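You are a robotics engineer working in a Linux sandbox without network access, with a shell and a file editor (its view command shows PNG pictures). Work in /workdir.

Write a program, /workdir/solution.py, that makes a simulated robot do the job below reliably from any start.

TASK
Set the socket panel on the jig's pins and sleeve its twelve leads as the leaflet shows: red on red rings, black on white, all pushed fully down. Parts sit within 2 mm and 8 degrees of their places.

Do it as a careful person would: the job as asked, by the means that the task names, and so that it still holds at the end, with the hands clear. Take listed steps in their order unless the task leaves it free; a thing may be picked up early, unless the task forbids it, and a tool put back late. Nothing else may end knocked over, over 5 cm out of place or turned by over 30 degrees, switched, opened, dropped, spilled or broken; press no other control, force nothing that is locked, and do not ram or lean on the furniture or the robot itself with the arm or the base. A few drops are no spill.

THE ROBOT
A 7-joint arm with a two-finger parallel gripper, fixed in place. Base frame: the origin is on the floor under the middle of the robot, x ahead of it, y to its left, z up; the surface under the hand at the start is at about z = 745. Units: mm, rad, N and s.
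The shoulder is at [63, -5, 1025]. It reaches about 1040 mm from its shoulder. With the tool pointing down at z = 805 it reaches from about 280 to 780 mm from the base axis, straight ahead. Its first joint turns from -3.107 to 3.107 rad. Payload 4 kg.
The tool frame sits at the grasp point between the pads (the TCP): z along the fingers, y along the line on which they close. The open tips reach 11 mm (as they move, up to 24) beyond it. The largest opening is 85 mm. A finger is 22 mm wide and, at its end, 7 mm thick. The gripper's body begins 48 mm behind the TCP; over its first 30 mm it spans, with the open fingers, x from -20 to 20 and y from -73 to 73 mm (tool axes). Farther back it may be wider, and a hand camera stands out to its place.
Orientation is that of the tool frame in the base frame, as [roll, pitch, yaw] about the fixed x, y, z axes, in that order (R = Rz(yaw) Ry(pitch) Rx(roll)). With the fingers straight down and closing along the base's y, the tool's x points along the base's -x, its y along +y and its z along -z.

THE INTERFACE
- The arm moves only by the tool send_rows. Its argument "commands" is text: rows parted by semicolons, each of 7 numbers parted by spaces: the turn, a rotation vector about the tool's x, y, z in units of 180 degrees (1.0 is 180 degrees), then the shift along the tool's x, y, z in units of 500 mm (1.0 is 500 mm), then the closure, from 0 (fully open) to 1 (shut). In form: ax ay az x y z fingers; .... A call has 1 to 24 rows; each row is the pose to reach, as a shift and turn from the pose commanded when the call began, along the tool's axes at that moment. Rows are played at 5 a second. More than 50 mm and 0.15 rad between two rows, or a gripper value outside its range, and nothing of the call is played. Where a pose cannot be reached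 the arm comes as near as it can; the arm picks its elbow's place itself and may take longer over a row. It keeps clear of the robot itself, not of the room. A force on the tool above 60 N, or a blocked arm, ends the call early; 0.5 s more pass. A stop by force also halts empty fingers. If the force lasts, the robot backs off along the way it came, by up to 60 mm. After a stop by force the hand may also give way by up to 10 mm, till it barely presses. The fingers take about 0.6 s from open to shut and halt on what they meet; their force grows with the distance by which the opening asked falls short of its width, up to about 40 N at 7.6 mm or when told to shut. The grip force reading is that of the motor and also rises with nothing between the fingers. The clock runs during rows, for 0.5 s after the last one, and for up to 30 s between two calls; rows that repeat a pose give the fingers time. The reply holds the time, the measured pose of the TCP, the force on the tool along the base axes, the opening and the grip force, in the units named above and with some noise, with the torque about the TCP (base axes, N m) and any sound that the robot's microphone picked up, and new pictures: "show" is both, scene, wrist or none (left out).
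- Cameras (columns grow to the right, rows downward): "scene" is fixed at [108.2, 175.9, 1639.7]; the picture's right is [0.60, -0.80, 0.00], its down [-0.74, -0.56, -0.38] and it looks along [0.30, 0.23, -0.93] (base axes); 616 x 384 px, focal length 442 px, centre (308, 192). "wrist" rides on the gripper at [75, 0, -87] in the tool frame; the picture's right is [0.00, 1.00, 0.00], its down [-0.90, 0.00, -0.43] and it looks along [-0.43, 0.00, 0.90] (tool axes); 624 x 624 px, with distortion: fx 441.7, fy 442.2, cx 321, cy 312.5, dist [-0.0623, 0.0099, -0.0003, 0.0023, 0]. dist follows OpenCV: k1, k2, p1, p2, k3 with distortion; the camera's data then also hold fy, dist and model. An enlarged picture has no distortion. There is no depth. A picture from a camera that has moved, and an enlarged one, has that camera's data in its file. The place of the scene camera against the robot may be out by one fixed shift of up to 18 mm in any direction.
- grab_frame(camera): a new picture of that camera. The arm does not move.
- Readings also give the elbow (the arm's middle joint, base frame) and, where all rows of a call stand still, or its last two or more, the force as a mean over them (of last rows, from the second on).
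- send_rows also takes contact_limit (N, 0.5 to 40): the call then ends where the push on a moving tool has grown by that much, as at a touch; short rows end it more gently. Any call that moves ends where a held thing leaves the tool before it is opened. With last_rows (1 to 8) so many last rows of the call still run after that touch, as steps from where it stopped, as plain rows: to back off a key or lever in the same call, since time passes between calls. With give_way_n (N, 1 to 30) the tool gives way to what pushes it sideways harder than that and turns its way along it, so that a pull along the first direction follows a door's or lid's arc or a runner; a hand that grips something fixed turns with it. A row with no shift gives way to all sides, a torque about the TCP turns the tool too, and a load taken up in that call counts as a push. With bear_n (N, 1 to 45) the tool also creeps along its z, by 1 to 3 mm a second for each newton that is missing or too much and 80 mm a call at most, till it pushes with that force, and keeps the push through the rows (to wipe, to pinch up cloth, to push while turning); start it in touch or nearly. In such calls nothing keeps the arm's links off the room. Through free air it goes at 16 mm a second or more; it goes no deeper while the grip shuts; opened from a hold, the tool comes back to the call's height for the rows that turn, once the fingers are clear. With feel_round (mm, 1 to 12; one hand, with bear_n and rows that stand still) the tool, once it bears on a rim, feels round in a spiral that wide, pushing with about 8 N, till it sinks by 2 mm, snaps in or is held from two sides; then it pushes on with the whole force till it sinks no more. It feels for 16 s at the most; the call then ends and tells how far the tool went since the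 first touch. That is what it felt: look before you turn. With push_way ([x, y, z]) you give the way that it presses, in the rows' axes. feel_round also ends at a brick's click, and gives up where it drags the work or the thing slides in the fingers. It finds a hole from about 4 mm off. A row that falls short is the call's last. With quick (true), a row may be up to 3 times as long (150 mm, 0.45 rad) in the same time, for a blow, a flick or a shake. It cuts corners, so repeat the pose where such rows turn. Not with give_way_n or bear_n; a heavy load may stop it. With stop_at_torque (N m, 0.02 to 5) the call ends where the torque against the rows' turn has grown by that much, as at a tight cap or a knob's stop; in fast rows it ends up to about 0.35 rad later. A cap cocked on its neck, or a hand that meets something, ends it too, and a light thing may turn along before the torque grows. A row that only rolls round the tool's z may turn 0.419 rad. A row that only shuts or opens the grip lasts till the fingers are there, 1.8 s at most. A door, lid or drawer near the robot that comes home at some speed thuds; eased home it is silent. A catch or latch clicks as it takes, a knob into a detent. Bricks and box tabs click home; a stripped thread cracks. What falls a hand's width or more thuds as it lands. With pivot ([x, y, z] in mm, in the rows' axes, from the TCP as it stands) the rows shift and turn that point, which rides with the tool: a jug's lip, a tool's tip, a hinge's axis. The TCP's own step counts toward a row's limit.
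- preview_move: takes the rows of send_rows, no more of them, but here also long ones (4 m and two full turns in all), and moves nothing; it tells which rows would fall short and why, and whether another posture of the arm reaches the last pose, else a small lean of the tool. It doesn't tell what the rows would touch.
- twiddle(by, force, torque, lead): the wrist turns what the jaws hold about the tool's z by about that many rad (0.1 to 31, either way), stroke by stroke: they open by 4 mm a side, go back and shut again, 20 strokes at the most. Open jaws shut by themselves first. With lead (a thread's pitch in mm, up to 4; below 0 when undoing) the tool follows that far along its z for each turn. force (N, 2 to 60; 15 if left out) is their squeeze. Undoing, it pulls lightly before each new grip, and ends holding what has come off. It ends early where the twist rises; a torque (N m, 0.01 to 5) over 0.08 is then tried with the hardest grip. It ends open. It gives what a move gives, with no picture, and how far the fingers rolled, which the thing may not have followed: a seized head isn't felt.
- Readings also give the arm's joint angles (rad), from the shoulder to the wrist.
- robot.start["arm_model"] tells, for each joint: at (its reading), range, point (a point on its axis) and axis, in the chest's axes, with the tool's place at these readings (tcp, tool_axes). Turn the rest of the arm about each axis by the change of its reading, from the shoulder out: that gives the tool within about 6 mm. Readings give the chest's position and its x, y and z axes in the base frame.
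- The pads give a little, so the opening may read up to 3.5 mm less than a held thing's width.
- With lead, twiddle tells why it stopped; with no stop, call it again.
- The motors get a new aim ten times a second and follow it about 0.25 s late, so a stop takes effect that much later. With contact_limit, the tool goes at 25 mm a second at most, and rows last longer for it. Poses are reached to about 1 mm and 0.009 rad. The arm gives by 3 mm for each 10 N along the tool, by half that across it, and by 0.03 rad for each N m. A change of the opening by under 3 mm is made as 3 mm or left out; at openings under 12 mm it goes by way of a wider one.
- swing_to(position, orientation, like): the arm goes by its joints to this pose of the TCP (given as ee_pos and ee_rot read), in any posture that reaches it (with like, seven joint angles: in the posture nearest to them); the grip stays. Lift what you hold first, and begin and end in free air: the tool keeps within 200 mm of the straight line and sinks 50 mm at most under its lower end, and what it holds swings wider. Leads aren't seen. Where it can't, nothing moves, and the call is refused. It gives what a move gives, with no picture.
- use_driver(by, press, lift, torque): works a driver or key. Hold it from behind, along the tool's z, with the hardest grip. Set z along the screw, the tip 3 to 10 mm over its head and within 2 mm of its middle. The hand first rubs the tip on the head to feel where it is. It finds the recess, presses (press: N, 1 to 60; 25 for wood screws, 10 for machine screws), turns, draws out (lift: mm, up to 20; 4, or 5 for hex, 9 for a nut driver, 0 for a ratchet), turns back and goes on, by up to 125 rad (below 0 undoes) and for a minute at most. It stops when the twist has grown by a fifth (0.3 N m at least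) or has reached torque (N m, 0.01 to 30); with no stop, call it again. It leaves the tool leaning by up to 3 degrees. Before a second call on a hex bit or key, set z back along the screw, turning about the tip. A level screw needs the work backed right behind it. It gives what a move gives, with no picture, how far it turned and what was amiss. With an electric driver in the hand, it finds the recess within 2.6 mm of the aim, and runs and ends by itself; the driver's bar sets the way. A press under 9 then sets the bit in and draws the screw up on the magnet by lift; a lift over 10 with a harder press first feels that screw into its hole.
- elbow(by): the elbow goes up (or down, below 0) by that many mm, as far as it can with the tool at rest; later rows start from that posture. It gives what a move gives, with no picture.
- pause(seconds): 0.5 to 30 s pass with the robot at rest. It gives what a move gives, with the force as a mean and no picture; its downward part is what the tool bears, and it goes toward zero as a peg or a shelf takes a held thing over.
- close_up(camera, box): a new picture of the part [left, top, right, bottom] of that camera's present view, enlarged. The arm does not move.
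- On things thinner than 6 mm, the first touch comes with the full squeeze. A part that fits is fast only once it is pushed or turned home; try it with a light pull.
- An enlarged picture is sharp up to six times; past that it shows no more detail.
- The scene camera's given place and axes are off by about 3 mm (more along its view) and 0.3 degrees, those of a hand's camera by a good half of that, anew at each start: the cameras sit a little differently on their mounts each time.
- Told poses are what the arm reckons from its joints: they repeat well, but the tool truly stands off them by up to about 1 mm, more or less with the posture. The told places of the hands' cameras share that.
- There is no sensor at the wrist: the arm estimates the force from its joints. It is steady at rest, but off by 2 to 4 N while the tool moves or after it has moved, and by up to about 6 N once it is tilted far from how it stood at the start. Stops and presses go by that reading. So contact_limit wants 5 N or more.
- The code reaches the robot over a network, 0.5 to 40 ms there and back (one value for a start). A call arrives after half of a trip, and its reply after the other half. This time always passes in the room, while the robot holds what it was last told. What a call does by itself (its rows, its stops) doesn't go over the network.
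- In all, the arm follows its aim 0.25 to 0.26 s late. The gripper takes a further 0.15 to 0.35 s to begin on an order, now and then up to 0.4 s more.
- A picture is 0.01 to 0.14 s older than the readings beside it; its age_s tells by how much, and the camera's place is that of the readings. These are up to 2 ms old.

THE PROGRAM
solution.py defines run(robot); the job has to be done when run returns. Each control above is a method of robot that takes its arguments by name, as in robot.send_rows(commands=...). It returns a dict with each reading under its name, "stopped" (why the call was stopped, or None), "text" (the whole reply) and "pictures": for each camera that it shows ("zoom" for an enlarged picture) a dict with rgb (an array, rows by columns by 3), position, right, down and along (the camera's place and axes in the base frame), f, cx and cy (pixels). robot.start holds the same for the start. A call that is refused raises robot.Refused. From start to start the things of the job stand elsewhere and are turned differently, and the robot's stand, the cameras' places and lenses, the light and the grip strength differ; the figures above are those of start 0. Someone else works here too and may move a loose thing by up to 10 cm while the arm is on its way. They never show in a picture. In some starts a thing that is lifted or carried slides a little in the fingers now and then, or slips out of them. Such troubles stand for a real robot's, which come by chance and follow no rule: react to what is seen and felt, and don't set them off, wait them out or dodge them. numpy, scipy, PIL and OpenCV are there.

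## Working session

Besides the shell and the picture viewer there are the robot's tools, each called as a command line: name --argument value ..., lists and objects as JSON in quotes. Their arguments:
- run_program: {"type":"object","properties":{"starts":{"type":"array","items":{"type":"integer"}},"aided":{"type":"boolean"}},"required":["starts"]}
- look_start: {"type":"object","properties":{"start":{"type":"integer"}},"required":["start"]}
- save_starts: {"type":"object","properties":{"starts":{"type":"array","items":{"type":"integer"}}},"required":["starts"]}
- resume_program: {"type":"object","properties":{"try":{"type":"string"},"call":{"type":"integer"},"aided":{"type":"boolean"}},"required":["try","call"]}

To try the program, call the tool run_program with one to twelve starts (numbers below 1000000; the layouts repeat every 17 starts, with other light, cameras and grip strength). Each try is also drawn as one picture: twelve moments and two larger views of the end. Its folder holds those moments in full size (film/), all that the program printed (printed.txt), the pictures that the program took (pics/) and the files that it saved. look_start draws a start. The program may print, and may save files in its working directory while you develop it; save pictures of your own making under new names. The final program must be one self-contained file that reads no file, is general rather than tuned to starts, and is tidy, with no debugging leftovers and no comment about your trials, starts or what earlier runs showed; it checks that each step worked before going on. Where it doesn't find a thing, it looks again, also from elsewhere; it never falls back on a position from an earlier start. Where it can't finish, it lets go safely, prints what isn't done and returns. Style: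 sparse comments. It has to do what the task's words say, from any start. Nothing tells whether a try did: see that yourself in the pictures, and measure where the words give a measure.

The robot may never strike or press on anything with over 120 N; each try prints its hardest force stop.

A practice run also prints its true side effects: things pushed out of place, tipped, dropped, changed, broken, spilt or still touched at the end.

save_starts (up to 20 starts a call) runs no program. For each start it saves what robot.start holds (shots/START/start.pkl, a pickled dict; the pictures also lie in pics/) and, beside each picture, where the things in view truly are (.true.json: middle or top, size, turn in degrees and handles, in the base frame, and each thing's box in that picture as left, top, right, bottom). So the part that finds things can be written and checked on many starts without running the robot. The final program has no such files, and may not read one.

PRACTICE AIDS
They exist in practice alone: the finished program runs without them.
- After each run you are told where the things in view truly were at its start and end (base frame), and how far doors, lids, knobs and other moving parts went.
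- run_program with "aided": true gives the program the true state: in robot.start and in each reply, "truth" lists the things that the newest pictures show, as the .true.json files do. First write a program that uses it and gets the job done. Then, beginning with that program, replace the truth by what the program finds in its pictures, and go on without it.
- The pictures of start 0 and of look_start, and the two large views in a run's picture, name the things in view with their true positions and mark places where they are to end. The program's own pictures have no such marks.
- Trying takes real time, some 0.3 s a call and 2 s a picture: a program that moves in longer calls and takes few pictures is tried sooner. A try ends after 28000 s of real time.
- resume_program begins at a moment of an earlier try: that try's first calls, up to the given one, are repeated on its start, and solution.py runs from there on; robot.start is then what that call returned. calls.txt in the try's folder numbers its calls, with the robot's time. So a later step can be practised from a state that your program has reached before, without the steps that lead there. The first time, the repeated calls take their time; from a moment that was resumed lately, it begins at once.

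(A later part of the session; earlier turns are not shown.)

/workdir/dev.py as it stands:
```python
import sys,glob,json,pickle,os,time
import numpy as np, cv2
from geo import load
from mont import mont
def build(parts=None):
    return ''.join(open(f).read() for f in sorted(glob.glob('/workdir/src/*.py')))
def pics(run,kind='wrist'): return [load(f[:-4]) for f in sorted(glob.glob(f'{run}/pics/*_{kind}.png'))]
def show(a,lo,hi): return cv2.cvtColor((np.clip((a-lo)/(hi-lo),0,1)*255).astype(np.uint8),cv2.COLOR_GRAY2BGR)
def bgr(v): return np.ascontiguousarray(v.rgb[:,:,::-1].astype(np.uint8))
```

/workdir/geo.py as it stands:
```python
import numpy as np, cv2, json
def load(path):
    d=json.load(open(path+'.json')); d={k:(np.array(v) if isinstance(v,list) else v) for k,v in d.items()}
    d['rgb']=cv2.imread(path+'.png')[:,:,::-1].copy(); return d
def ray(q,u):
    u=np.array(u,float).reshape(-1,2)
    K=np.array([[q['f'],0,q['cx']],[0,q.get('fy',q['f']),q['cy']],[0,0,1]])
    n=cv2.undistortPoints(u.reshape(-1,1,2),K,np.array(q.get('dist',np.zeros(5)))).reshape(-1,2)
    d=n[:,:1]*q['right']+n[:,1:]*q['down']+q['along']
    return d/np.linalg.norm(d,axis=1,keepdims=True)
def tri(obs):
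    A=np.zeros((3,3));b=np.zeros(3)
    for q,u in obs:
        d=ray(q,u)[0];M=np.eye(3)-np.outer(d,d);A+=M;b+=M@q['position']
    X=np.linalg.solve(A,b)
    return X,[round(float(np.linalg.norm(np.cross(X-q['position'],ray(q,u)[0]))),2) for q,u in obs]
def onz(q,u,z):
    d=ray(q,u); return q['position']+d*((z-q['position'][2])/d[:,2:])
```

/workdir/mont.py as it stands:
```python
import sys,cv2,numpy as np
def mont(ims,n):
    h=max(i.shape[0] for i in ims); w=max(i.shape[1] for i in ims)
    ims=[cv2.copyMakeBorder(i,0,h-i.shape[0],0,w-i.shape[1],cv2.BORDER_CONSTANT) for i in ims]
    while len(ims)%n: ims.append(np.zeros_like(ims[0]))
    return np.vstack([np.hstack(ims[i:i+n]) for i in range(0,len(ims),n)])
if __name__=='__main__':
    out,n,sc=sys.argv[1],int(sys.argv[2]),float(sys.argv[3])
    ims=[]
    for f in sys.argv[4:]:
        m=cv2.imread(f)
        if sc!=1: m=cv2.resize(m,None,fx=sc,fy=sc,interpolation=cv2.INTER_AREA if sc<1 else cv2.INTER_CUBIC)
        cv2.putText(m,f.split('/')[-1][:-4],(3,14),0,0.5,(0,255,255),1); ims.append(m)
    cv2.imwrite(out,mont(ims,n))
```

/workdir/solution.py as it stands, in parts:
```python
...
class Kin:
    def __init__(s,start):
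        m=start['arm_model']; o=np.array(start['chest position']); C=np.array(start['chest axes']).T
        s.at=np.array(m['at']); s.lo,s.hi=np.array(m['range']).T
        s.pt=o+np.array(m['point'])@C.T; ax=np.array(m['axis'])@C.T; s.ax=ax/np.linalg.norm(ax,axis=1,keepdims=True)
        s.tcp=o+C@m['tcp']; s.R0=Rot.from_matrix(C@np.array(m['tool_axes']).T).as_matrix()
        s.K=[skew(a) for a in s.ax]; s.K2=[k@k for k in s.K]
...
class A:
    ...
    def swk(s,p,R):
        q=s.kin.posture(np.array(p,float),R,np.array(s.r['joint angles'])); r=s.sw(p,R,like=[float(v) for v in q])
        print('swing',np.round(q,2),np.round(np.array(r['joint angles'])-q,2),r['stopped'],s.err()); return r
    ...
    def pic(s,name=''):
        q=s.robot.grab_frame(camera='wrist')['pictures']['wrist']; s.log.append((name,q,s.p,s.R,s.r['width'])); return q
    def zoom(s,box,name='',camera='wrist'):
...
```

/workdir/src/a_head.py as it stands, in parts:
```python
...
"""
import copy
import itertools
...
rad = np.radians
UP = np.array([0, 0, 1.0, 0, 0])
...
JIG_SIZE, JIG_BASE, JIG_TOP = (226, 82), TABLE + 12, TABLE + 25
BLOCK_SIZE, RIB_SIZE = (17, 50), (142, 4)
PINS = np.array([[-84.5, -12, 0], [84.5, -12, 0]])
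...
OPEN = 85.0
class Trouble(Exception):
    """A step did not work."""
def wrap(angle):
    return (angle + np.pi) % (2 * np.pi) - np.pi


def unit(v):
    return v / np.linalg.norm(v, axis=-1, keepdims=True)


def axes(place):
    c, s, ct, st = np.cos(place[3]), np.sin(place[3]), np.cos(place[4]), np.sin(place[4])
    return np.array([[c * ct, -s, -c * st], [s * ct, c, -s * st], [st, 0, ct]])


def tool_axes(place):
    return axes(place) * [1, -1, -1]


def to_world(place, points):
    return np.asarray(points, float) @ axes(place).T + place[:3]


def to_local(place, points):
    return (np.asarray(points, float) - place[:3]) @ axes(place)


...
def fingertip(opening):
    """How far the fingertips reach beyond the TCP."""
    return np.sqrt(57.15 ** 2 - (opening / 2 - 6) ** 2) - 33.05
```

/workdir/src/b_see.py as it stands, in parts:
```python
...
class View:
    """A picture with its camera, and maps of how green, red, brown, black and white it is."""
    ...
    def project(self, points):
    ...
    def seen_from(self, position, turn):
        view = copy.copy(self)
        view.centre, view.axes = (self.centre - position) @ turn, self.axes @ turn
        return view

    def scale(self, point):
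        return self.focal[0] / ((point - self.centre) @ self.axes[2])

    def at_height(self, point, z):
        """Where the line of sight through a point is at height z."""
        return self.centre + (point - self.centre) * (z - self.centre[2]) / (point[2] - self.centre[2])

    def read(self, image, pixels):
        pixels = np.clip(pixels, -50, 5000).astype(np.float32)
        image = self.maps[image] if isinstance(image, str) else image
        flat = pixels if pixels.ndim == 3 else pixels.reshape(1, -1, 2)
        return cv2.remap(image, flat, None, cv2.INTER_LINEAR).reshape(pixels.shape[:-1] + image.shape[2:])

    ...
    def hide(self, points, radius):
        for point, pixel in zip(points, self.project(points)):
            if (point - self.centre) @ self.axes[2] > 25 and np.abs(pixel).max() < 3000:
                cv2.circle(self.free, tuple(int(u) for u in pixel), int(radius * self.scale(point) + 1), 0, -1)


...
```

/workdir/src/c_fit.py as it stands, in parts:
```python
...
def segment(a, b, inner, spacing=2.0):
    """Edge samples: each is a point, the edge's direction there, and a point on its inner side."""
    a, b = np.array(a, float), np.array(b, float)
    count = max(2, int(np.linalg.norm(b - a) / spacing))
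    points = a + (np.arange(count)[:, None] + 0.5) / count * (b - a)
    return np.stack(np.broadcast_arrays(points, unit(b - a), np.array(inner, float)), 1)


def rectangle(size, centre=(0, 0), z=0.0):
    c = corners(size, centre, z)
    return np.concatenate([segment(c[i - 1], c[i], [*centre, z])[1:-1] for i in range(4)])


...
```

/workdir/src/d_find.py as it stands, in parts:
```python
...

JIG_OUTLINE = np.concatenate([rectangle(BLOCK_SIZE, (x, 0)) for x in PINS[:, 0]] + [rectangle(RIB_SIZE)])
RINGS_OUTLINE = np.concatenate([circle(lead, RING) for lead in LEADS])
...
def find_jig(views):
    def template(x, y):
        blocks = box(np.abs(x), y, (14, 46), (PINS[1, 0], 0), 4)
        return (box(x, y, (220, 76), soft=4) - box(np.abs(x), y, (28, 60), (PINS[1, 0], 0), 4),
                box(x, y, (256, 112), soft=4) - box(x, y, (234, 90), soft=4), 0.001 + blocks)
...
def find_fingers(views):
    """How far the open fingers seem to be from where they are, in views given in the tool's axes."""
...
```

```bash
cd /workdir; cat > src/e_arm.py <<'E'

# ---------------------------------------------------------------- the arm

def shell(x, y, z, spacing):
    """Points on the faces of a box in the tool's axes and of its mirror image."""
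    lines = [np.linspace(a, b, int(abs(b - a) / spacing) + 2) for a, b in (x, y, z)]
    points = np.stack(np.meshgrid(*lines), -1).reshape(-1, 3)
    points = points[((points == points.min(axis=0)) | (points == points.max(axis=0))).any(axis=1)]
    return np.r_[points, points * [1, -1, 1]]


@functools.cache
def finger_points(opening, closed, spacing=1.5):
    """The room that the fingers take while they shut from one opening to another."""
    tip, half = fingertip(closed), opening / 2
    return np.r_[shell((-11, 11), (closed / 2, half + 7), (tip - 37, tip), spacing),
                 shell((-7.2, 7.2), (half + 7, half + 13.5), (tip - 37, fingertip(opening) - 5.2), spacing)]


@functools.cache
def hand_points(opening):
    """The linkage, the body, the cameras and the wrist."""
    tip, half = fingertip(opening), opening / 2
    a, z = np.meshgrid(np.linspace(0, 2 * np.pi, 30), np.arange(-80, -350, -12))
    radius = np.where(z > -230, 39, 52)
    camera = shell((0, 24), (0, 12.5), (-26, 0), 8) @ Rotation.from_euler('y', -25, degrees=True).as_matrix().T
    return np.r_[shell((-14, 14), (max(0, half - 12), half + 17), (tip - 45, tip - 37), 7),
                 shell((-14, 14), (0, half + 32), (tip - 72, tip - 45), 7),
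                 shell((-20, 20), (0, 64 + opening / 9), (-100, -50), 8),
                 shell((-53, -30), (0, 17), (-120, -83), 8),
                 shell((30, 82), (0, 46), (-165, -137), 9),
                 shell((30, 80), (0, 12.5), (-137, -98), 9),
                 camera + [68, 0, -92],
                 np.c_[(radius * np.cos(a)).ravel(), (radius * np.sin(a)).ravel(), z.ravel()]]


class Arm:
    """Keeps track of the pose last commanded, which all rows count from."""

    def __init__(self, robot):
        self.robot = robot
        model = robot.start['arm_model']
        points = np.array(model['point']) @ np.array(robot.start['chest axes']) + robot.start['chest position']
        self.shoulder = np.r_[points[0, :2], points[1, 2]]
        self.links = (np.linalg.norm(points[3] - points[1]), np.linalg.norm(points[5] - points[3]),
                      np.linalg.norm(np.subtract(model['tcp'], model['point'][5])))
        self.low, self.high = np.array(model['range']).T
        self.opening, self.shift, self.level = OPEN, np.zeros(3), None
        self.note(robot.start)
        self.aim, self.aim_axes = self.place, self.axes

    def note(self, reply):
        self.reply, self.width, self.joints = reply, reply['width'], np.array(reply['joint angles'])
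        self.axes = m = Rotation.from_euler('xyz', reply['ee_rot']).as_matrix()
        self.position = np.array(reply['ee_pos'], float)
        self.place = np.r_[self.position, np.arctan2(m[0, 1], -m[1, 1]), np.arctan2(m[2, 0], -m[2, 2])]

    def where(self, points):
        return np.asarray(points, float) @ self.axes.T + self.position

    def azimuth(self, place):
        return np.arctan2(place[1] - self.shoulder[1], place[0] - self.shoulder[0])

    def posture(self, place):
        """Joint angles for a place with the elbow up, and how far they are from the joints' ends."""
        upper, fore, hand = self.links
        turn = tool_axes(place)
        wrist = place[:3] - hand * turn[:, 2] - self.shoulder
        span = np.linalg.norm(wrist)
        if not abs(upper - fore) < span < upper + fore:
            return None, -1.0
        bend = np.arccos((span ** 2 - upper ** 2 - fore ** 2) / (2 * upper * fore))
        lean = np.arccos((span ** 2 + upper ** 2 - fore ** 2) / (2 * span * upper))
        side = unit(np.cross([0, 0, 1], wrist))
        swivel = np.linspace(-0.45, 0.45, 7)[:, None]
        z = np.cos(lean) * unit(wrist) + np.sin(lean) * (np.cos(swivel) * np.cross(unit(wrist), side) + np.sin(swivel) * side)
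        y = unit(np.cross(z, wrist))
        arm = Rotation.from_matrix(np.stack([np.cross(y, z), y, z], axis=2))
        rest = (arm * Rotation.from_rotvec([0, bend, 0])).inv() * Rotation.from_matrix(turn * [-1, -1, 1])
        a, b = arm.as_euler('ZYZ'), rest.as_euler('ZYZ')
        angles = np.c_[a[:, :2], -a[:, 2], np.full(len(a), bend), -b[:, 0], b[:, 1], -b[:, 2]]
        room = np.minimum(np.minimum(angles - self.low, self.high - angles).min(axis=1), angles[:, 5] - 0.1)
        room = np.minimum(room, bend - 0.25)
        best = np.argmax(np.minimum(room, 0.4) - 0.2 * np.abs(swivel[:, 0]))
        return angles[best], float(room[best])

    def line(self, start, end, step=35.0, turn=0.125):
        """Places from one to another; the heading never passes the end of the last joint."""
        a, b = self.azimuth(start), self.azimuth(end)
        change = end - start
        change[3] = wrap(end[3] - b) - wrap(start[3] - a) + wrap(b - a)
        if abs(wrap(change[3])) < 0.1:
            change[3] = wrap(change[3])
        count = int(max(np.linalg.norm(change[:3]) / step, np.hypot(change[3], change[4]) / turn) + 0.999) or 1
        return [start + change * (i + 1) / count for i in range(count)]

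    def commands(self, places):
        rows = []
        for place in places:
            turn = Rotation.from_matrix(self.aim_axes.T @ tool_axes(place)).as_rotvec() / np.pi
            shift = (place[:3] - self.aim[:3]) @ self.aim_axes / 500
            rows.append(' '.join(f'{v:.6f}' for v in (*turn, *shift, 1 - self.opening / OPEN)))
        return '; '.join(rows)

    def can_follow(self, places):
        some = [places[i] for i in sorted(set(np.linspace(0, len(places) - 1, 24).round().astype(int)))]
        return not self.robot.preview_move(commands=self.commands(some)).get('would fall short')

    def play(self, places, **options):
        """Follows the places; returns False where a touch ended that."""
        for i in range(0, len(places), 22):
            part = places[i:i + 22]
            self.note(self.robot.send_rows(commands=self.commands(part), **options))
            short = 'out of reach' in self.reply['text']
            if short or (self.reply['stopped'] and not options):
                self.aim, self.aim_axes = self.place, self.axes
                raise Trouble('the arm fell short' if short else f"the arm was stopped: {self.reply['stopped']}")
            way = part[-1] - self.aim
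            if self.reply['stopped'] and way[:3].any():
                way[3] = wrap(way[3])
                self.aim = self.aim + way * ((self.position - self.aim[:3]) @ way[:3]) / (way[:3] @ way[:3])
            else:
                self.aim = part[-1].copy()
            self.aim_axes = tool_axes(self.aim)
            if self.reply['stopped']:
                return False
        return True

    def move(self, goal, step=35.0):
        self.play(self.line(self.aim, goal, step))

    def feel(self, goal, step=1.5, limit=6.0):
        """Moves slowly towards goal; returns whether something was touched on the way."""
        return not self.play(self.line(self.aim, goal, step), contact_limit=limit)

    def swing(self, goal):
        angles = Rotation.from_matrix(tool_axes(goal)).as_euler('xyz')
        self.note(self.robot.swing_to(position=goal[:3].tolist(), orientation=angles.tolist(), like=self.posture(goal)[0].tolist()))
        self.aim, self.aim_axes = goal.copy(), tool_axes(goal)
        if self.reply['stopped'] or np.linalg.norm(self.position - goal[:3]) > 5:
            self.aim, self.aim_axes = self.place, self.axes
            raise Trouble('the swing did not arrive')

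    def grip(self, opening):
        if opening != self.opening:
            self.opening = opening
            self.play([self.aim] * 3)

    def view(self, picture):
        view = View(picture, self.axes @ self.shift, self.level)
        opening = max(0, round(self.width))
        view.hide(self.where(finger_points(opening, opening, 3)), 1.6)
        view.hide(self.where(hand_points(opening)[hand_points(opening)[:, 0] < 28]), 5)
        return view

    def look(self):
        return self.view(self.robot.grab_frame(camera='wrist')['pictures']['wrist'])

    def zoom(self, point, across):
        """An enlarged picture that spans about so many mm round a point."""
        lens = self.lens.seen_from(-self.position @ self.axes, self.axes.T)
        half = np.clip(across / 2 * lens.scale(point), 52, lens.size.min() / 2)
        middle = np.clip(lens.project(point), half, lens.size - half)
        frame = [int(v) for v in (*(middle - half), *(middle + half))]
        return self.view(self.robot.close_up(camera='wrist', box=frame)['pictures']['zoom'])

E
sed -i 's/^import copy$/import copy\nimport functools/' src/a_head.py
cat > exp/e10.py <<'E'
import pickle
def run(robot):
    arm=Arm(robot); LOG=[]
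    arm.lens=View(robot.start['pictures']['wrist']).seen_from(arm.position,arm.axes)
    raw=arm.view
    def keep(p):
        LOG.append(dict(pic=p,position=arm.position,axes=arm.axes,width=arm.width,tag=TAG[0])); return raw(p)
    arm.view=keep; TAG=['sweep']; T={}
    g0=robot.grab_frame
    az0=arm.azimuth(arm.place)
    arm.move(np.r_[arm.aim[:2],1120,arm.aim[3:]])
    jig=None; V=[]; L=[]
    for k,d in enumerate((0,.5,-.5,1,-1)):
        az=az0+d; goal=np.r_[540*np.cos(az),540*np.sin(az),1100,az,rad(20)]
        arm.swing(goal) if k==0 else arm.move(goal)
        v=arm.look(); V.append(v)
        if k==0:
            w=View(LOG[-1]['pic']); d=find_fingers([w.seen_from(arm.position,arm.axes)]); print('fingers',d); arm.shift=-d; arm.level=w.level; v.centre+=arm.axes@arm.shift
        jig=find_jig([v]); print(k,jig,arm.joints)
        if jig is not None: break
    TAG[0]='survey'
    side=1 if to_local(jig,arm.position)[0]>0 else -1
    for x in (260*side,0,-260*side):
        p=to_world(jig,[x,-70,0]); goal=np.r_[p[:2],1080,arm.azimuth(p),rad(20)]; arm.move(goal); arm.look()
    TAG[0]='jig'
    for x,y,h,t in ((0,-30,jig[3]+np.pi/2,20),(60,-12,jig[3],5),(-60,-12,jig[3]+np.pi,5)):
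        p=to_world(jig,[x,y,0]); goal=np.r_[p[:2],900,h,rad(t)]; arm.move(np.r_[goal[:2],950,goal[3:]]); arm.move(goal); arm.look()
        for pin in to_world(jig,PINS): arm.zoom(pin,90)
    pickle.dump(dict(log=LOG,jig=jig,shift=arm.shift),open('log.pkl','wb'))
E
cat src/*.py exp/e10.py > solution.py
cat > t3.py <<'E'
from dev import *
exec(build())
for s in (21,22,23,24,25):
    V=[View(p) for p in pics(f'runs/017_start{s}')[1:]]
    for v in V: v.free[375:,:200]=0; v.free[375:,440:]=0; v.free[520:]=0
    print(s,[find_jig([v]) for v in V[1:3]],find_jig(V))
E
python t3.py
```

```text
21 [array([429.91850421, 442.1931696 , 779.46889093,   5.49784692,
         0.        ]), array([428.43176475, 447.05714232, 769.8246886 ,   5.49763339,
         0.        ])] None
22 [array([461.6008412 , 410.9183195 , 770.40830085,   5.49904913,
         0.        ]), None] [461.24238557 411.31010573 773.4069633    5.5007037    0.        ]
23 [array([530.02253659, 481.27783863, 781.17904446,   5.49565922,
         0.        ]), array([529.35105733, 480.47232653, 781.20587852,   5.49577835,
         0.        ])] [529.04802364 480.34730183 783.22213926   5.49419086   0.        ]
24 [array([496.12753791, 372.79052208, 781.37000683,   5.49595331,
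         0.        ]), None] [497.19287065 372.86360231 766.46121049   5.49542481   0.        ]
25 [array([425.02170826, 446.25587991, 779.55512449,   5.49863668,
         0.        ]), array([424.06641142, 446.01343182, 779.8579045 ,   5.49720311,
         0.        ])] [424.1902866  446.08494554 780.20780844   5.49788563   0.        ]
```

```bash
cd /workdir; cat > t3.py <<'E'
from dev import *
exec(build())
for s in (17,18,19,20,21,22,23,24,25):
    V=[View(p) for p in pics(f'runs/017_start{s}')[1:]]
    for v in V: v.free[375:,:200]=0; v.free[375:,440:]=0; v.free[520:]=0
    j=find_jig([V[1]]); v=V[1]; j[:3]=v.at_height(j[:3],770)
    out=[]
    for x in (-86,86):
        g=j.copy(); g[:3]=to_world(j,[x,0,0]); p,sh=fit([v],rectangle((17,50)),'white',g,[4,4,0,.0,0],(4,2,1)); out.append(to_local(j,p[:3])[:2].round(1))
        e=[]
        for a,b,c in (((-8.5,-20,0),(-8.5,20,0),0),((8.5,-20,0),(8.5,20,0),0),((-6,-25,0),(6,-25,0),1),((-6,25,0),(6,25,0),1)):
            q,sh=fit([v],segment(a,b,[0,0,0],1),'white',p,[4,4,0,0,0],(2,1)); e.append(round(to_local(p,q[:3])[c]+a[c],1))
        out.append((round(e[1]-e[0],1),round(e[3]-e[2],1)))
    print(s,out)
E
python t3.py | sed 's/np.float64//g'
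```

```text
17 [array([-86.8,  -0.3]), ((17.4), (49.3)), array([86.9, -0.2]), ((17.5), (49.5))]
18 [array([-87.3,  -0.1]), ((17.8), (50.1)), array([88.3, -0.1]), ((18.0), (49.9))]
19 [array([-88.2,  -0.5]), ((18.1), (49.6)), array([85.9, -0.2]), ((17.4), (49.4))]
20 [array([-87.9,  -0. ]), ((17.8), (49.9)), array([87.3, -0.1]), ((17.8), (50.0))]
21 [array([-87.8,  -0.3]), ((17.6), (49.4)), array([87.1, -0.2]), ((17.4), (49.8))]
22 [array([-91.1,  -0.1]), ((18.0), (50.2)), array([84.9, -0.1]), ((17.8), (50.2))]
23 [array([-87.6,  -0. ]), ((17.8), (49.8)), array([87.2, -0.2]), ((17.6), (49.7))]
24 [array([-87.1,  -0. ]), ((17.6), (49.6)), array([87.2, -0.2]), ((17.7), (49.7))]
25 [array([-87.1,  -0.4]), ((17.7), (49.4)), array([86.7, -0.2]), ((17.4), (49.5))]
```

```bash
cd /workdir; python - <<'E'
s=open('src/a_head.py').read()
s=s.replace("BLOCK_SIZE, RIB_SIZE = (17, 50), (142, 4)","BLOCK_SIZE, BLOCK_X, RIB_SIZE = (18, 50), 87, (144, 4)")
open('src/a_head.py','w').write(s)
s=open('src/d_find.py').read()
s=s.replace("for x in PINS[:, 0]]","for x in (-BLOCK_X, BLOCK_X)]").replace("(PINS[1, 0], 0)","(BLOCK_X, 0)")
open('src/d_find.py','w').write(s)
s=open('exp/e10.py').read()
s=s.replace("    g0=robot.grab_frame\n","""    class Rb:
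        def __getattr__(s,n): return getattr(robot,n)
        def grab_frame(s,**k):
            r=robot.grab_frame(**k)
            for x in r.get('truth') or []: T[(x['name'],*x['centre'])]=x
            return r
    arm.robot=Rb()
""").replace("dict(log=LOG,","dict(truth=list(T.values()),log=LOG,").replace("print(k,jig,arm.joints)","").replace("print('fingers',d); ","")
open('exp/e10.py','w').write(s)
E
cat src/*.py exp/e10.py > solution.py
```

```text
(no output)
```

run_program --starts '[43,44,45,46,47,48,49,50]' --aided true

```text
start 43: the program crashed; ended at 1 s after 2 calls; force stops 0; side effects: none; picture: runs/019_start43/film.png
truly, at the start (base frame, mm): twelve-up socket panel middle [338.0, 333.0, 763.0], turned -55.0 degrees; long black sleeve middle [356.0, 477.0, 761.0], turned 47.0 degrees; long black sleeve middle [408.0, 554.0, 749.0], turned -171.0 degrees; long black sleeve middle [366.0, 624.0, 749.0], turned 127.0 degrees; long black sleeve middle [198.0, 768.0, 749.0], turned 171.0 degrees; long black sleeve middle [392.0, 461.0, 761.0], turned 156.0 degrees; long black sleeve middle [381.0, 582.0, 749.0], turned -140.0 degrees; long black sleeve middle [205.0, 494.0, 749.0], turned 167.0 degrees; long black sleeve middle [422.0, 525.0, 748.0], turned -72.0 degrees; long red sleeve middle [289.0, 464.0, 749.0], turned -99.0 degrees; long red sleeve middle [630.0, 304.0, 748.0], turned 21.0 degrees; long red sleeve middle [418.0, 339.0, 749.0], turned -125.0 degrees; long red sleeve middle [478.0, 474.0, 749.0], turned -135.0 degrees
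truly, at the end (base frame, mm): twelve-up socket panel middle [338.0, 333.0, 763.0], turned -55.0 degrees; long black sleeve middle [356.0, 477.0, 761.0], turned 47.0 degrees; long black sleeve middle [408.0, 554.0, 749.0], turned -171.0 degrees; long black sleeve middle [366.0, 624.0, 749.0], turned 127.0 degrees; long black sleeve middle [198.0, 768.0, 749.0], turned 171.0 degrees; long black sleeve middle [392.0, 461.0, 761.0], turned 156.0 degrees; long black sleeve middle [381.0, 582.0, 749.0], turned -140.0 degrees; long black sleeve middle [205.0, 494.0, 749.0], turned 167.0 degrees; long black sleeve middle [422.0, 525.0, 748.0], turned -72.0 degrees; long red sleeve middle [289.0, 464.0, 749.0], turned -99.0 degrees; long red sleeve middle [630.0, 304.0, 748.0], turned 21.0 degrees; long red sleeve middle [418.0, 339.0, 749.0], turned -125.0 degrees; long red sleeve middle [478.0, 474.0, 749.0], turned -135.0 degrees
Traceback (most recent call last):
  File "solution.py", line 586, in run
    arm.swing(goal) if k==0 else arm.move(goal)
    ~~~~~~~~~^^^^^^
  File "solution.py", line 537, in swing
    self.note(self.robot.swing_to(position=goal[:3].tolist(), orientation=angles.tolist(), like=self.posture(goal)[0].tolist()))
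              ~~~~~~~~~~~~~~~~~~~^^^^^^^^^^^^^^^^^^^^^^^^^^^^^^^^^^^^^^^^^^^^^^^^^^^^^^^^^^^^^^^^^^^^^^^^^^^^^^^^^^^^^^^^^^^^^^
Refused: it found no way there; nothing moved

start 44: the program ran to its end; ended at 39 s after 27 calls; force stops 0; side effects: none; picture: runs/019_start44/film.png
truly, at the start (base frame, mm): twelve-up socket panel middle [452.0, 385.0, 763.0], turned 89.0 degrees; long black sleeve middle [246.0, 602.0, 749.0], turned -15.0 degrees; long black sleeve middle [328.0, 510.0, 749.0], turned 77.0 degrees; long black sleeve middle [598.0, 528.0, 749.0], turned -108.0 degrees; long black sleeve middle [617.0, 286.0, 749.0], turned -92.0 degrees; long black sleeve middle [476.0, 627.0, 749.0], turned -106.0 degrees; long black sleeve middle [304.0, 651.0, 749.0], turned 75.0 degrees; long black sleeve middle [569.0, 586.0, 749.0], turned 137.0 degrees; long black sleeve middle [345.0, 470.0, 748.0], turned -161.0 degrees; long red sleeve middle [565.0, 502.0, 760.0], turned -70.0 degrees; long red sleeve middle [580.0, 230.0, 749.0], turned 161.0 degrees; long red sleeve middle [559.0, 257.0, 749.0], turned 117.0 degrees; long red sleeve middle [651.0, 157.0, 749.0], turned -169.0 degrees
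truly, at the end (base frame, mm): twelve-up socket panel middle [452.0, 385.0, 763.0], turned 89.0 degrees; long black sleeve middle [246.0, 602.0, 749.0], turned -15.0 degrees; long black sleeve middle [328.0, 510.0, 749.0], turned 77.0 degrees; long black sleeve middle [598.0, 528.0, 749.0], turned -108.0 degrees; long black sleeve middle [617.0, 286.0, 749.0], turned -92.0 degrees; long black sleeve middle [476.0, 627.0, 749.0], turned -106.0 degrees; long black sleeve middle [304.0, 651.0, 749.0], turned 75.0 degrees; long black sleeve middle [569.0, 586.0, 749.0], turned 137.0 degrees; long black sleeve middle [345.0, 470.0, 748.0], turned -161.0 degrees; long red sleeve middle [565.0, 502.0, 760.0], turned -70.0 degrees; long red sleeve middle [580.0, 230.0, 749.0], turned 161.0 degrees; long red sleeve middle [559.0, 257.0, 749.0], turned 117.0 degrees; long red sleeve middle [651.0, 157.0, 749.0], turned -169.0 degrees; leaflet middle [637.0, 693.0, 878.0], turned -45.0 degrees

start 45: the program ran to its end; ended at 36 s after 27 calls; force stops 0; side effects: none; picture: runs/019_start45/film.png
truly, at the start (base frame, mm): twelve-up socket panel middle [476.0, 383.0, 763.0], turned -44.0 degrees; long black sleeve middle [297.0, 518.0, 749.0], turned 121.0 degrees; long black sleeve middle [346.0, 505.0, 749.0], turned -151.0 degrees; long black sleeve middle [247.0, 610.0, 749.0], turned 57.0 degrees; long black sleeve middle [481.0, 453.0, 749.0], turned -156.0 degrees; long black sleeve middle [429.0, 677.0, 749.0], turned -160.0 degrees; long black sleeve middle [435.0, 558.0, 759.0], turned 82.0 degrees; long black sleeve middle [717.0, 385.0, 749.0], turned -157.0 degrees; long black sleeve middle [526.0, 241.0, 749.0], turned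 -7.0 degrees; long red sleeve middle [609.0, 214.0, 749.0], turned -6.0 degrees; long red sleeve middle [610.0, 297.0, 749.0], turned -27.0 degrees; long red sleeve middle [547.0, 489.0, 761.0], turned 131.0 degrees; long red sleeve middle [685.0, 247.0, 759.0], turned 57.0 degrees
truly, at the end (base frame, mm): twelve-up socket panel middle [476.0, 383.0, 763.0], turned -44.0 degrees; long black sleeve middle [297.0, 518.0, 749.0], turned 121.0 degrees; long black sleeve middle [346.0, 505.0, 749.0], turned -151.0 degrees; long black sleeve middle [247.0, 610.0, 749.0], turned 57.0 degrees; long black sleeve middle [481.0, 453.0, 749.0], turned -156.0 degrees; long black sleeve middle [429.0, 677.0, 749.0], turned -160.0 degrees; long black sleeve middle [435.0, 558.0, 759.0], turned 82.0 degrees; long black sleeve middle [717.0, 385.0, 749.0], turned -157.0 degrees; long black sleeve middle [526.0, 241.0, 749.0], turned -7.0 degrees; long red sleeve middle [609.0, 214.0, 749.0], turned -6.0 degrees; long red sleeve middle [610.0, 297.0, 749.0], turned -27.0 degrees; long red sleeve middle [547.0, 489.0, 761.0], turned 131.0 degrees; long red sleeve middle [685.0, 247.0, 759.0], turned 57.0 degrees; leaflet middle [752.0, 600.0, 878.0], turned -40.0 degrees

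start 46: the program ran to its end; ended at 33 s after 25 calls; force stops 0; side effects: none; picture: runs/019_start46/film.png
truly, at the start (base frame, mm): twelve-up socket panel middle [377.0, 324.0, 763.0], turned -44.0 degrees; long black sleeve middle [407.0, 214.0, 749.0], turned -165.0 degrees; long black sleeve middle [363.0, 454.0, 760.0], turned 121.0 degrees; long black sleeve middle [337.0, 623.0, 749.0], turned -112.0 degrees; long black sleeve middle [320.0, 596.0, 748.0], turned 46.0 degrees; long black sleeve middle [438.0, 592.0, 749.0], turned 86.0 degrees; long black sleeve middle [237.0, 384.0, 749.0], turned -70.0 degrees; long black sleeve middle [495.0, 453.0, 749.0], turned -106.0 degrees; long black sleeve middle [288.0, 414.0, 749.0], turned 35.0 degrees; long red sleeve middle [401.0, 384.0, 749.0], turned 92.0 degrees; long red sleeve middle [441.0, 410.0, 761.0], turned -25.0 degrees; long red sleeve middle [701.0, 314.0, 749.0], turned 112.0 degrees; long red sleeve middle [333.0, 277.0, 749.0], turned 65.0 degrees
truly, at the end (base frame, mm): twelve-up socket panel middle [377.0, 324.0, 763.0], turned -44.0 degrees; long black sleeve middle [407.0, 214.0, 749.0], turned -165.0 degrees; long black sleeve middle [363.0, 454.0, 760.0], turned 121.0 degrees; long black sleeve middle [320.0, 596.0, 748.0], turned 46.0 degrees; long black sleeve middle [438.0, 592.0, 749.0], turned 86.0 degrees; long black sleeve middle [237.0, 384.0, 749.0], turned -70.0 degrees; long black sleeve middle [495.0, 453.0, 749.0], turned -106.0 degrees; long black sleeve middle [288.0, 414.0, 749.0], turned 35.0 degrees; long red sleeve middle [401.0, 384.0, 749.0], turned 92.0 degrees; long red sleeve middle [441.0, 410.0, 761.0], turned -25.0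 degrees; long red sleeve middle [701.0, 314.0, 749.0], turned 112.0 degrees; long red sleeve middle [333.0, 277.0, 749.0], turned 65.0 degrees; leaflet middle [668.0, 561.0, 878.0], turned -44.0 degrees

start 47: the program ran to its end; ended at 37 s after 29 calls; force stops 0; side effects: none; picture: runs/019_start47/film.png
truly, at the start (base frame, mm): twelve-up socket panel middle [315.0, 331.0, 763.0], turned 134.0 degrees; long black sleeve middle [203.0, 600.0, 749.0], turned -78.0 degrees; long black sleeve middle [418.0, 373.0, 761.0], turned -40.0 degrees; long black sleeve middle [410.0, 516.0, 749.0], turned -45.0 degrees; long black sleeve middle [494.0, 118.0, 749.0], turned 55.0 degrees; long black sleeve middle [482.0, 340.0, 761.0], turned 63.0 degrees; long black sleeve middle [193.0, 364.0, 749.0], turned -131.0 degrees; long black sleeve middle [381.0, 200.0, 749.0], turned -154.0 degrees; long black sleeve middle [443.0, 337.0, 761.0], turned 154.0 degrees; long red sleeve middle [515.0, 311.0, 761.0], turned -55.0 degrees; long red sleeve middle [639.0, 342.0, 749.0], turned 45.0 degrees; long red sleeve middle [722.0, 191.0, 749.0], turned -172.0 degrees; long red sleeve middle [571.0, 351.0, 749.0], turned -115.0 degrees
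truly, at the end (base frame, mm): twelve-up socket panel middle [315.0, 331.0, 763.0], turned 134.0 degrees; long black sleeve middle [203.0, 600.0, 749.0], turned -78.0 degrees; long black sleeve middle [418.0, 373.0, 761.0], turned -40.0 degrees; long black sleeve middle [410.0, 516.0, 749.0], turned -45.0 degrees; long black sleeve middle [494.0, 118.0, 749.0], turned 55.0 degrees; long black sleeve middle [482.0, 340.0, 761.0], turned 63.0 degrees; long black sleeve middle [193.0, 364.0, 749.0], turned -131.0 degrees; long black sleeve middle [381.0, 200.0, 749.0], turned -154.0 degrees; long black sleeve middle [443.0, 337.0, 761.0], turned 154.0 degrees; long red sleeve middle [515.0, 311.0, 761.0], turned -55.0 degrees; long red sleeve middle [639.0, 342.0, 749.0], turned 45.0 degrees; long red sleeve middle [722.0, 191.0, 749.0], turned -172.0 degrees; long red sleeve middle [571.0, 351.0, 749.0], turned -115.0 degrees; leaflet middle [655.0, 512.0, 878.0], turned -41.0 degrees

start 48: the program ran to its end; ended at 41 s after 29 calls; force stops 0; side effects: none; picture: runs/019_start48/film.png
truly, at the start (base frame, mm): twelve-up socket panel middle [391.0, 398.0, 763.0], turned -53.0 degrees; long black sleeve middle [249.0, 486.0, 749.0], turned 43.0 degrees; long black sleeve middle [434.0, 490.0, 761.0], turned -169.0 degrees; long black sleeve middle [310.0, 491.0, 749.0], turned 19.0 degrees; long black sleeve middle [296.0, 728.0, 749.0], turned 93.0 degrees; long black sleeve middle [496.0, 430.0, 760.0], turned -176.0 degrees; long black sleeve middle [524.0, 537.0, 749.0], turned 171.0 degrees; long black sleeve middle [623.0, 457.0, 749.0], turned -32.0 degrees; long black sleeve middle [499.0, 301.0, 749.0], turned 65.0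 degrees; long red sleeve middle [530.0, 503.0, 748.0], turned -130.0 degrees; long red sleeve middle [709.0, 300.0, 749.0], turned -15.0 degrees; long red sleeve middle [686.0, 392.0, 749.0], turned -64.0 degrees; long red sleeve middle [434.0, 565.0, 761.0], turned -30.0 degrees
truly, at the end (base frame, mm): twelve-up socket panel middle [391.0, 398.0, 763.0], turned -53.0 degrees; long black sleeve middle [249.0, 486.0, 749.0], turned 43.0 degrees; long black sleeve middle [434.0, 490.0, 761.0], turned -169.0 degrees; long black sleeve middle [310.0, 491.0, 749.0], turned 19.0 degrees; long black sleeve middle [296.0, 728.0, 749.0], turned 93.0 degrees; long black sleeve middle [496.0, 430.0, 760.0], turned -176.0 degrees; long black sleeve middle [524.0, 537.0, 749.0], turned 171.0 degrees; long black sleeve middle [623.0, 457.0, 749.0], turned -32.0 degrees; long black sleeve middle [499.0, 301.0, 749.0], turned 65.0 degrees; long red sleeve middle [530.0, 503.0, 748.0], turned -130.0 degrees; long red sleeve middle [709.0, 300.0, 749.0], turned -15.0 degrees; long red sleeve middle [686.0, 392.0, 749.0], turned -64.0 degrees; long red sleeve middle [434.0, 565.0, 761.0], turned -30.0 degrees; leaflet middle [587.0, 708.0, 878.0], turned -52.0 degrees

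start 49: the program ran to its end; ended at 32 s after 25 calls; force stops 0; side effects: none; picture: runs/019_start49/film.png
truly, at the start (base frame, mm): twelve-up socket panel middle [440.0, 306.0, 763.0], turned -49.0 degrees; long black sleeve middle [384.0, 556.0, 759.0], turned 55.0 degrees; long black sleeve middle [458.0, 187.0, 749.0], turned 133.0 degrees; long black sleeve middle [642.0, 274.0, 748.0], turned -63.0 degrees; long black sleeve middle [461.0, 367.0, 749.0], turned -69.0 degrees; long black sleeve middle [447.0, 571.0, 749.0], turned 177.0 degrees; long black sleeve middle [444.0, 417.0, 749.0], turned -16.0 degrees; long black sleeve middle [360.0, 448.0, 749.0], turned -147.0 degrees; long red sleeve middle [605.0, 149.0, 749.0], turned -86.0 degrees; long red sleeve middle [525.0, 305.0, 749.0], turned -41.0 degrees; long red sleeve middle [750.0, 282.0, 749.0], turned 145.0 degrees; long red sleeve middle [567.0, 197.0, 749.0], turned -172.0 degrees
truly, at the end (base frame, mm): twelve-up socket panel middle [440.0, 306.0, 763.0], turned -49.0 degrees; long black sleeve middle [384.0, 556.0, 759.0], turned 55.0 degrees; long black sleeve middle [458.0, 187.0, 749.0], turned 133.0 degrees; long black sleeve middle [642.0, 274.0, 748.0], turned -63.0 degrees; long black sleeve middle [461.0, 367.0, 749.0], turned -69.0 degrees; long black sleeve middle [447.0, 571.0, 749.0], turned 177.0 degrees; long black sleeve middle [444.0, 417.0, 749.0], turned -16.0 degrees; long black sleeve middle [360.0, 448.0, 749.0], turned -147.0 degrees; long black sleeve middle [503.0, 525.0, 749.0], turned 124.0 degrees; long red sleeve middle [605.0, 149.0, 749.0], turned -86.0 degrees; long red sleeve middle [525.0, 305.0, 749.0], turned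 -41.0 degrees; long red sleeve middle [750.0, 282.0, 749.0], turned 145.0 degrees; long red sleeve middle [567.0, 197.0, 749.0], turned -172.0 degrees; leaflet middle [711.0, 603.0, 878.0], turned -60.0 degrees

start 50: the program ran to its end; ended at 34 s after 25 calls; force stops 0; side effects: none; picture: runs/019_start50/film.png
truly, at the start (base frame, mm): twelve-up socket panel middle [478.0, 184.0, 763.0], turned 123.0 degrees; long black sleeve middle [379.0, 575.0, 748.0], turned 67.0 degrees; long black sleeve middle [197.0, 408.0, 749.0], turned 156.0 degrees; long black sleeve middle [181.0, 481.0, 749.0], turned -132.0 degrees; long black sleeve middle [393.0, 386.0, 749.0], turned -72.0 degrees; long black sleeve middle [335.0, 709.0, 749.0], turned 148.0 degrees; long black sleeve middle [125.0, 685.0, 749.0], turned -140.0 degrees; long black sleeve middle [262.0, 499.0, 749.0], turned 30.0 degrees; long black sleeve middle [136.0, 596.0, 749.0], turned -93.0 degrees; long red sleeve middle [299.0, 390.0, 749.0], turned 111.0 degrees; long red sleeve middle [435.0, 611.0, 749.0], turned 13.0 degrees; long red sleeve middle [589.0, 196.0, 749.0], turned -169.0 degrees; long red sleeve middle [345.0, 376.0, 749.0], turned 19.0 degrees
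truly, at the end (base frame, mm): twelve-up socket panel middle [478.0, 184.0, 763.0], turned 123.0 degrees; long black sleeve middle [379.0, 575.0, 748.0], turned 67.0 degrees; long black sleeve middle [197.0, 408.0, 749.0], turned 156.0 degrees; long black sleeve middle [181.0, 481.0, 749.0], turned -132.0 degrees; long black sleeve middle [393.0, 386.0, 749.0], turned -72.0 degrees; long black sleeve middle [335.0, 709.0, 749.0], turned 148.0 degrees; long black sleeve middle [125.0, 685.0, 749.0], turned -140.0 degrees; long black sleeve middle [262.0, 499.0, 749.0], turned 30.0 degrees; long black sleeve middle [136.0, 596.0, 749.0], turned -93.0 degrees; long red sleeve middle [299.0, 390.0, 749.0], turned 111.0 degrees; long red sleeve middle [435.0, 611.0, 749.0], turned 13.0 degrees; long red sleeve middle [345.0, 376.0, 749.0], turned 19.0 degrees; leaflet middle [539.0, 705.0, 878.0], turned -44.0 degrees
```

save_starts --starts '[23,25,43,100,101,102,103,104,105,106,107,108,109,110,111,112,113,114,115,116]'

```text
shots/23: start.pkl, pics/000_scene.true.json, pics/000_wrist.true.json
shots/25: start.pkl, pics/000_scene.true.json, pics/000_wrist.true.json
shots/43: start.pkl, pics/000_scene.true.json, pics/000_wrist.true.json
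shots/100: start.pkl, pics/000_scene.true.json, pics/000_wrist.true.json
shots/101: start.pkl, pics/000_scene.true.json, pics/000_wrist.true.json
shots/102: start.pkl, pics/000_scene.true.json, pics/000_wrist.true.json
shots/103: start.pkl, pics/000_scene.true.json, pics/000_wrist.true.json
shots/104: start.pkl, pics/000_scene.true.json, pics/000_wrist.true.json
shots/105: start.pkl, pics/000_scene.true.json, pics/000_wrist.true.json
shots/106: start.pkl, pics/000_scene.true.json, pics/000_wrist.true.json
shots/107: start.pkl, pics/000_scene.true.json, pics/000_wrist.true.json
shots/108: start.pkl, pics/000_scene.true.json, pics/000_wrist.true.json
shots/109: start.pkl, pics/000_scene.true.json, pics/000_wrist.true.json
shots/110: start.pkl, pics/000_scene.true.json, pics/000_wrist.true.json
shots/111: start.pkl, pics/000_scene.true.json, pics/000_wrist.true.json
shots/112: start.pkl, pics/000_scene.true.json, pics/000_wrist.true.json
shots/113: start.pkl, pics/000_scene.true.json, pics/000_wrist.true.json
shots/114: start.pkl, pics/000_scene.true.json, pics/000_wrist.true.json
shots/115: start.pkl, pics/000_scene.true.json, pics/000_wrist.true.json
shots/116: start.pkl, pics/000_scene.true.json, pics/000_wrist.true.json
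```

```bash
cd /workdir; python - <<'E'
import pickle,numpy as np,glob
for f in sorted(glob.glob('shots/*/start.pkl'),key=lambda f:int(f.split('/')[1])):
    s=pickle.load(open(f,'rb')); p=s['ee_pos']; print(f.split('/')[1],round(np.hypot(*p[:2])),round(np.degrees(np.arctan2(p[1],p[0]))),round(p[2]),np.round(s['joint angles'],1))
E
```

```text
0 562 33 1009 [ 0.5  0.5 -0.2  1.3  0.1  1.3  2.4]
1 460 55 1044 [ 1.1  0.3 -0.   1.5  0.   1.3  2.1]
2 544 32 1057 [ 0.5  0.5 -0.3  1.2  0.1  1.5  2.4]
3 460 12 1040 [-0.5  0.4 -1.1  1.6  0.4  1.4  2.5]
4 502 15 1052 [-0.4  0.5 -1.1  1.4  0.5  1.5  2.4]
5 460 23 1036 [-0.   0.3 -0.6  1.6  0.2  1.3  2.5]
6 460 51 1084 [ 1.   0.3  0.   1.4 -0.   1.5  2.2]
7 462 35 1020 [ 0.5  0.3 -0.3  1.6  0.1  1.2  2.4]
8 422 64 1070 [ 1.2  0.2 -0.   1.5  0.   1.4  1.9]
9 492 17 1034 [-0.2  0.4 -0.9  1.5  0.4  1.4  2.5]
10 460 67 1083 [ 1.3  0.3  0.   1.4 -0.   1.5  1.8]
11 459 -1 1071 [ 2.2 -0.8  1.4  1.6  0.8  1.7  2.4]
12 505 33 1012 [ 0.5  0.4 -0.3  1.5  0.1  1.3  2.4]
13 460 36 998 [ 0.6  0.3 -0.2  1.7  0.1  1.2  2.4]
14 544 34 1052 [ 0.6  0.5 -0.1  1.3  0.1  1.4  2.4]
15 543 -13 992 [ 0.2  0.5  0.7  1.5 -0.4  1.3 -2.6]
16 506 67 1023 [ 1.3  0.4  0.1  1.4 -0.   1.3  1.9]
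23 431 1 1084 [ 2.1 -0.6  1.4  1.6  0.6  1.6  2.4]
25 460 -4 1087 [ 2.2 -0.8  1.4  1.5  0.7  1.7  2.4]
43 460 95 1041 [ 1.6  0.4 -0.2  1.4  0.1  1.4  1.3]
100 460 72 1062 [ 1.3  0.3 -0.1  1.4  0.   1.4  1.7]
101 460 20 1019 [-0.1  0.3 -0.7  1.6  0.2  1.3  2.5]
102 479 73 1016 [ 1.4  0.4 -0.   1.5  0.   1.3  1.7]
103 543 27 1035 [ 0.3  0.5 -0.4  1.3  0.2  1.4  2.5]
104 477 52 1032 [ 1.   0.3 -0.   1.5  0.   1.3  2.1]
105 427 8 1095 [-0.8  0.4 -1.4  1.5  0.4  1.6  2.5]
106 460 77 1002 [ 1.4  0.4 -0.1  1.5  0.   1.2  1.6]
107 460 54 1083 [ 1.   0.3 -0.   1.4  0.   1.5  2.1]
108 460 39 1097 [ 0.7  0.2 -0.1  1.4  0.   1.5  2.4]
109 460 90 1038 [ 1.7  0.4 -0.1  1.4  0.   1.4  1.4]
110 377 75 1102 [ 1.4  0.1 -0.   1.5  0.   1.5  1.7]
111 376 87 1060 [ 1.7  0.2 -0.   1.6  0.   1.3  1.5]
112 500 42 1060 [ 0.8  0.4  0.   1.4 -0.   1.4  2.3]
113 460 78 1042 [ 1.5  0.3 -0.   1.4  0.   1.3  1.6]
114 460 89 1028 [ 1.7  0.4 -0.   1.4  0.   1.3  1.4]
115 376 74 1096 [ 1.4  0.1 -0.   1.6  0.   1.5  1.7]
116 419 52 1094 [ 1.   0.2 -0.   1.5  0.   1.5  2.1]
```

```bash
cd /workdir; cat > exp/e11.py <<'E'
def run(robot):
    arm=Arm(robot); az0=arm.azimuth(arm.place)
    arm.move(np.r_[arm.aim[:2],1120,arm.aim[3:]])
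    for az,r,z in ((az0,540,1100),(az0,460,1120),(az0-.1,540,1100),(az0-.3,540,1100),(az0,540,1100),(az0+.3,540,1100),(az0+.6,540,1100)):
        goal=np.r_[r*np.cos(az),r*np.sin(az),z,az,rad(20)]; print(goal.round(2),arm.posture(goal))
        print(robot.preview_move(commands=arm.commands(arm.line(arm.aim,goal)))['text'])
        try: arm.swing(goal); print(arm.joints)
        except robot.Refused as e: print(e)
E
cat src/*.py exp/e11.py > solution.py; python mont.py v/a.png 2 1 shots/43/pics/000_scene.png shots/43/pics/000_wrist.png
```

```text
(no output)
```

run_program --starts '[43]'

```text
start 43: the program ran to its end; ended at 1 s after 15 calls; force stops 0; side effects: none; picture: runs/021_start43/film.png
truly, at the start (base frame, mm): twelve-up socket panel middle [338.0, 333.0, 763.0], turned -55.0 degrees; long black sleeve middle [356.0, 477.0, 761.0], turned 47.0 degrees; long black sleeve middle [408.0, 554.0, 749.0], turned -171.0 degrees; long black sleeve middle [366.0, 624.0, 749.0], turned 127.0 degrees; long black sleeve middle [198.0, 768.0, 749.0], turned 171.0 degrees; long black sleeve middle [392.0, 461.0, 761.0], turned 156.0 degrees; long black sleeve middle [381.0, 582.0, 749.0], turned -140.0 degrees; long black sleeve middle [205.0, 494.0, 749.0], turned 167.0 degrees; long black sleeve middle [422.0, 525.0, 748.0], turned -72.0 degrees; long red sleeve middle [289.0, 464.0, 749.0], turned -99.0 degrees; long red sleeve middle [630.0, 304.0, 748.0], turned 21.0 degrees; long red sleeve middle [418.0, 339.0, 749.0], turned -125.0 degrees; long red sleeve middle [478.0, 474.0, 749.0], turned -135.0 degrees
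truly, at the end (base frame, mm): twelve-up socket panel middle [338.0, 333.0, 763.0], turned -55.0 degrees; long black sleeve middle [356.0, 477.0, 761.0], turned 47.0 degrees; long black sleeve middle [408.0, 554.0, 749.0], turned -171.0 degrees; long black sleeve middle [366.0, 624.0, 749.0], turned 127.0 degrees; long black sleeve middle [198.0, 768.0, 749.0], turned 171.0 degrees; long black sleeve middle [392.0, 461.0, 761.0], turned 156.0 degrees; long black sleeve middle [381.0, 582.0, 749.0], turned -140.0 degrees; long black sleeve middle [205.0, 494.0, 749.0], turned 167.0 degrees; long black sleeve middle [422.0, 525.0, 748.0], turned -72.0 degrees; long red sleeve middle [289.0, 464.0, 749.0], turned -99.0 degrees; long red sleeve middle [630.0, 304.0, 748.0], turned 21.0 degrees; long red sleeve middle [418.0, 339.0, 749.0], turned -125.0 degrees; long red sleeve middle [478.0, 474.0, 749.0], turned -135.0 degrees
[-1.1561e+02  5.2748e+02  1.1000e+03  1.7900e+00  3.5000e-01] (array([ 1.91705983e+00,  3.34522594e-01, -3.33066907e-16,  1.33629958e+00,
        4.93533115e-02,  1.12491477e+00, -1.44017208e-01]), 0.9171252259276517)
every row is in reach
it found no way there; nothing moved
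[-9.8480e+01  4.4933e+02  1.1200e+03  1.7900e+00  3.5000e-01] (array([ 1.94506759e+00,  1.40414291e-01, -4.44089210e-16,  1.52779463e+00,
        5.97577139e-02,  1.12904411e+00, -1.74674977e-01]), 0.9129958921715542)
every row is in reach
it found no way there; nothing moved
[-6.2370e+01  5.3639e+02  1.1000e+03  1.6900e+00  3.5000e-01] (array([ 1.82102080e+00,  3.20604751e-01,  2.22044605e-16,  1.35624243e+00,
        5.09863792e-02,  1.11909492e+00, -1.48720082e-01]), 0.9229450750958075)
every row is in reach
it found no way there; nothing moved
[4.5440e+01 5.3808e+02 1.1000e+03 1.4900e+00 3.5000e-01] (array([ 1.62521067e+00,  2.92058748e-01, -1.11022302e-16,  1.39638185e+00,
        5.28614917e-02,  1.10773322e+00, -1.54025163e-01]), 0.9343067803813296)
every row is in reach
it found no way there; nothing moved
[-1.1561e+02  5.2748e+02  1.1000e+03  1.7900e+00  3.5000e-01] (array([ 1.91705983e+00,  3.34522594e-01, -3.33066907e-16,  1.33629958e+00,
        4.93533115e-02,  1.12491477e+00, -1.44017208e-01]), 0.9171252259276517)
every row is in reach
it found no way there; nothing moved
[-2.6632e+02  4.6976e+02  1.1000e+03  2.0900e+00  3.5000e-01] (array([ 2.19868066e+00,  3.73400829e-01, -2.22044605e-16,  1.27931161e+00,
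        4.20890467e-02,  1.14216920e+00, -1.22920591e-01]), 0.8556493370584297)
every row is in reach
it found no way there; nothing moved
[-3.9325e+02  3.7007e+02  1.1000e+03  2.3900e+00  3.5000e-01] (array([ 2.47235769e+00,  4.05673556e-01, -2.22044605e-16,  1.23059177e+00,
        3.20100619e-02,  1.15763289e+00, -9.35109303e-02]), 0.581972314402571)
every row is in reach
it found no way there; nothing moved
```

```bash
cd /workdir; python - <<'E'
s=open('src/e_arm.py').read()
a=s.index("    def swing(self, goal):"); b=s.index("    def grip(self")
s=s[:a]+'''    def swing(self, goal):
        angles = Rotation.from_matrix(tool_axes(goal)).as_euler('xyz')
        try:
            self.note(self.robot.swing_to(position=goal[:3].tolist(), orientation=angles.tolist(),
                                          like=self.posture(goal)[0].tolist()))
        except self.robot.Refused:
            return
        self.aim, self.aim_axes = self.place, self.axes

    def twisted(self):
        wanted, _ = self.posture(self.aim)
        return wanted is not None and np.abs(self.joints - wanted)[[0, 2, 4]].max() > 0.9

    def raise_elbow(self):
        if self.twisted() and self.joints[1] > 0:
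            self.note(self.robot.elbow(by=300))

    def unwind(self, z):
        """Rises to z and takes up a posture with the elbow up and the last joint in the middle."""
        self.move(self.aim + UP * max(0, z - self.aim[2]))
        self.play([self.aim - [0, 0, 0, share * self.joints[6], 0] for share in np.linspace(0.05, 1, 22)])
        self.raise_elbow()
        for turn, radius in itertools.product((0, 0.4, -0.4), (500, 420, 340)):
            if not self.twisted():
                return
            azimuth = self.azimuth(self.aim) + turn
            self.swing(np.r_[self.shoulder[:2] + radius * direction(azimuth)[:2], z, azimuth, 0])

'''+s[b:]
open('src/e_arm.py','w').write(s)
s=open('src/a_head.py').read()
s=s.replace("def axes(place):","def direction(heading):\n    return np.array([np.cos(heading), np.sin(heading), 0.0])\n\n\ndef axes(place):")
open('src/a_head.py','w').write(s)
s=open('exp/e10.py').read()
s=s.replace("    arm.move(np.r_[arm.aim[:2],1120,arm.aim[3:]])\n","    arm.unwind(1120); print(arm.joints)\n").replace("arm.swing(goal) if k==0 else arm.move(goal)","arm.move(goal)").replace("(0,.5,-.5,1,-1)","(0,-.5,.5,-1,1)")
open('exp/e10.py','w').write(s)
E
cat src/*.py exp/e10.py > solution.py
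```

```text
(no output)
```

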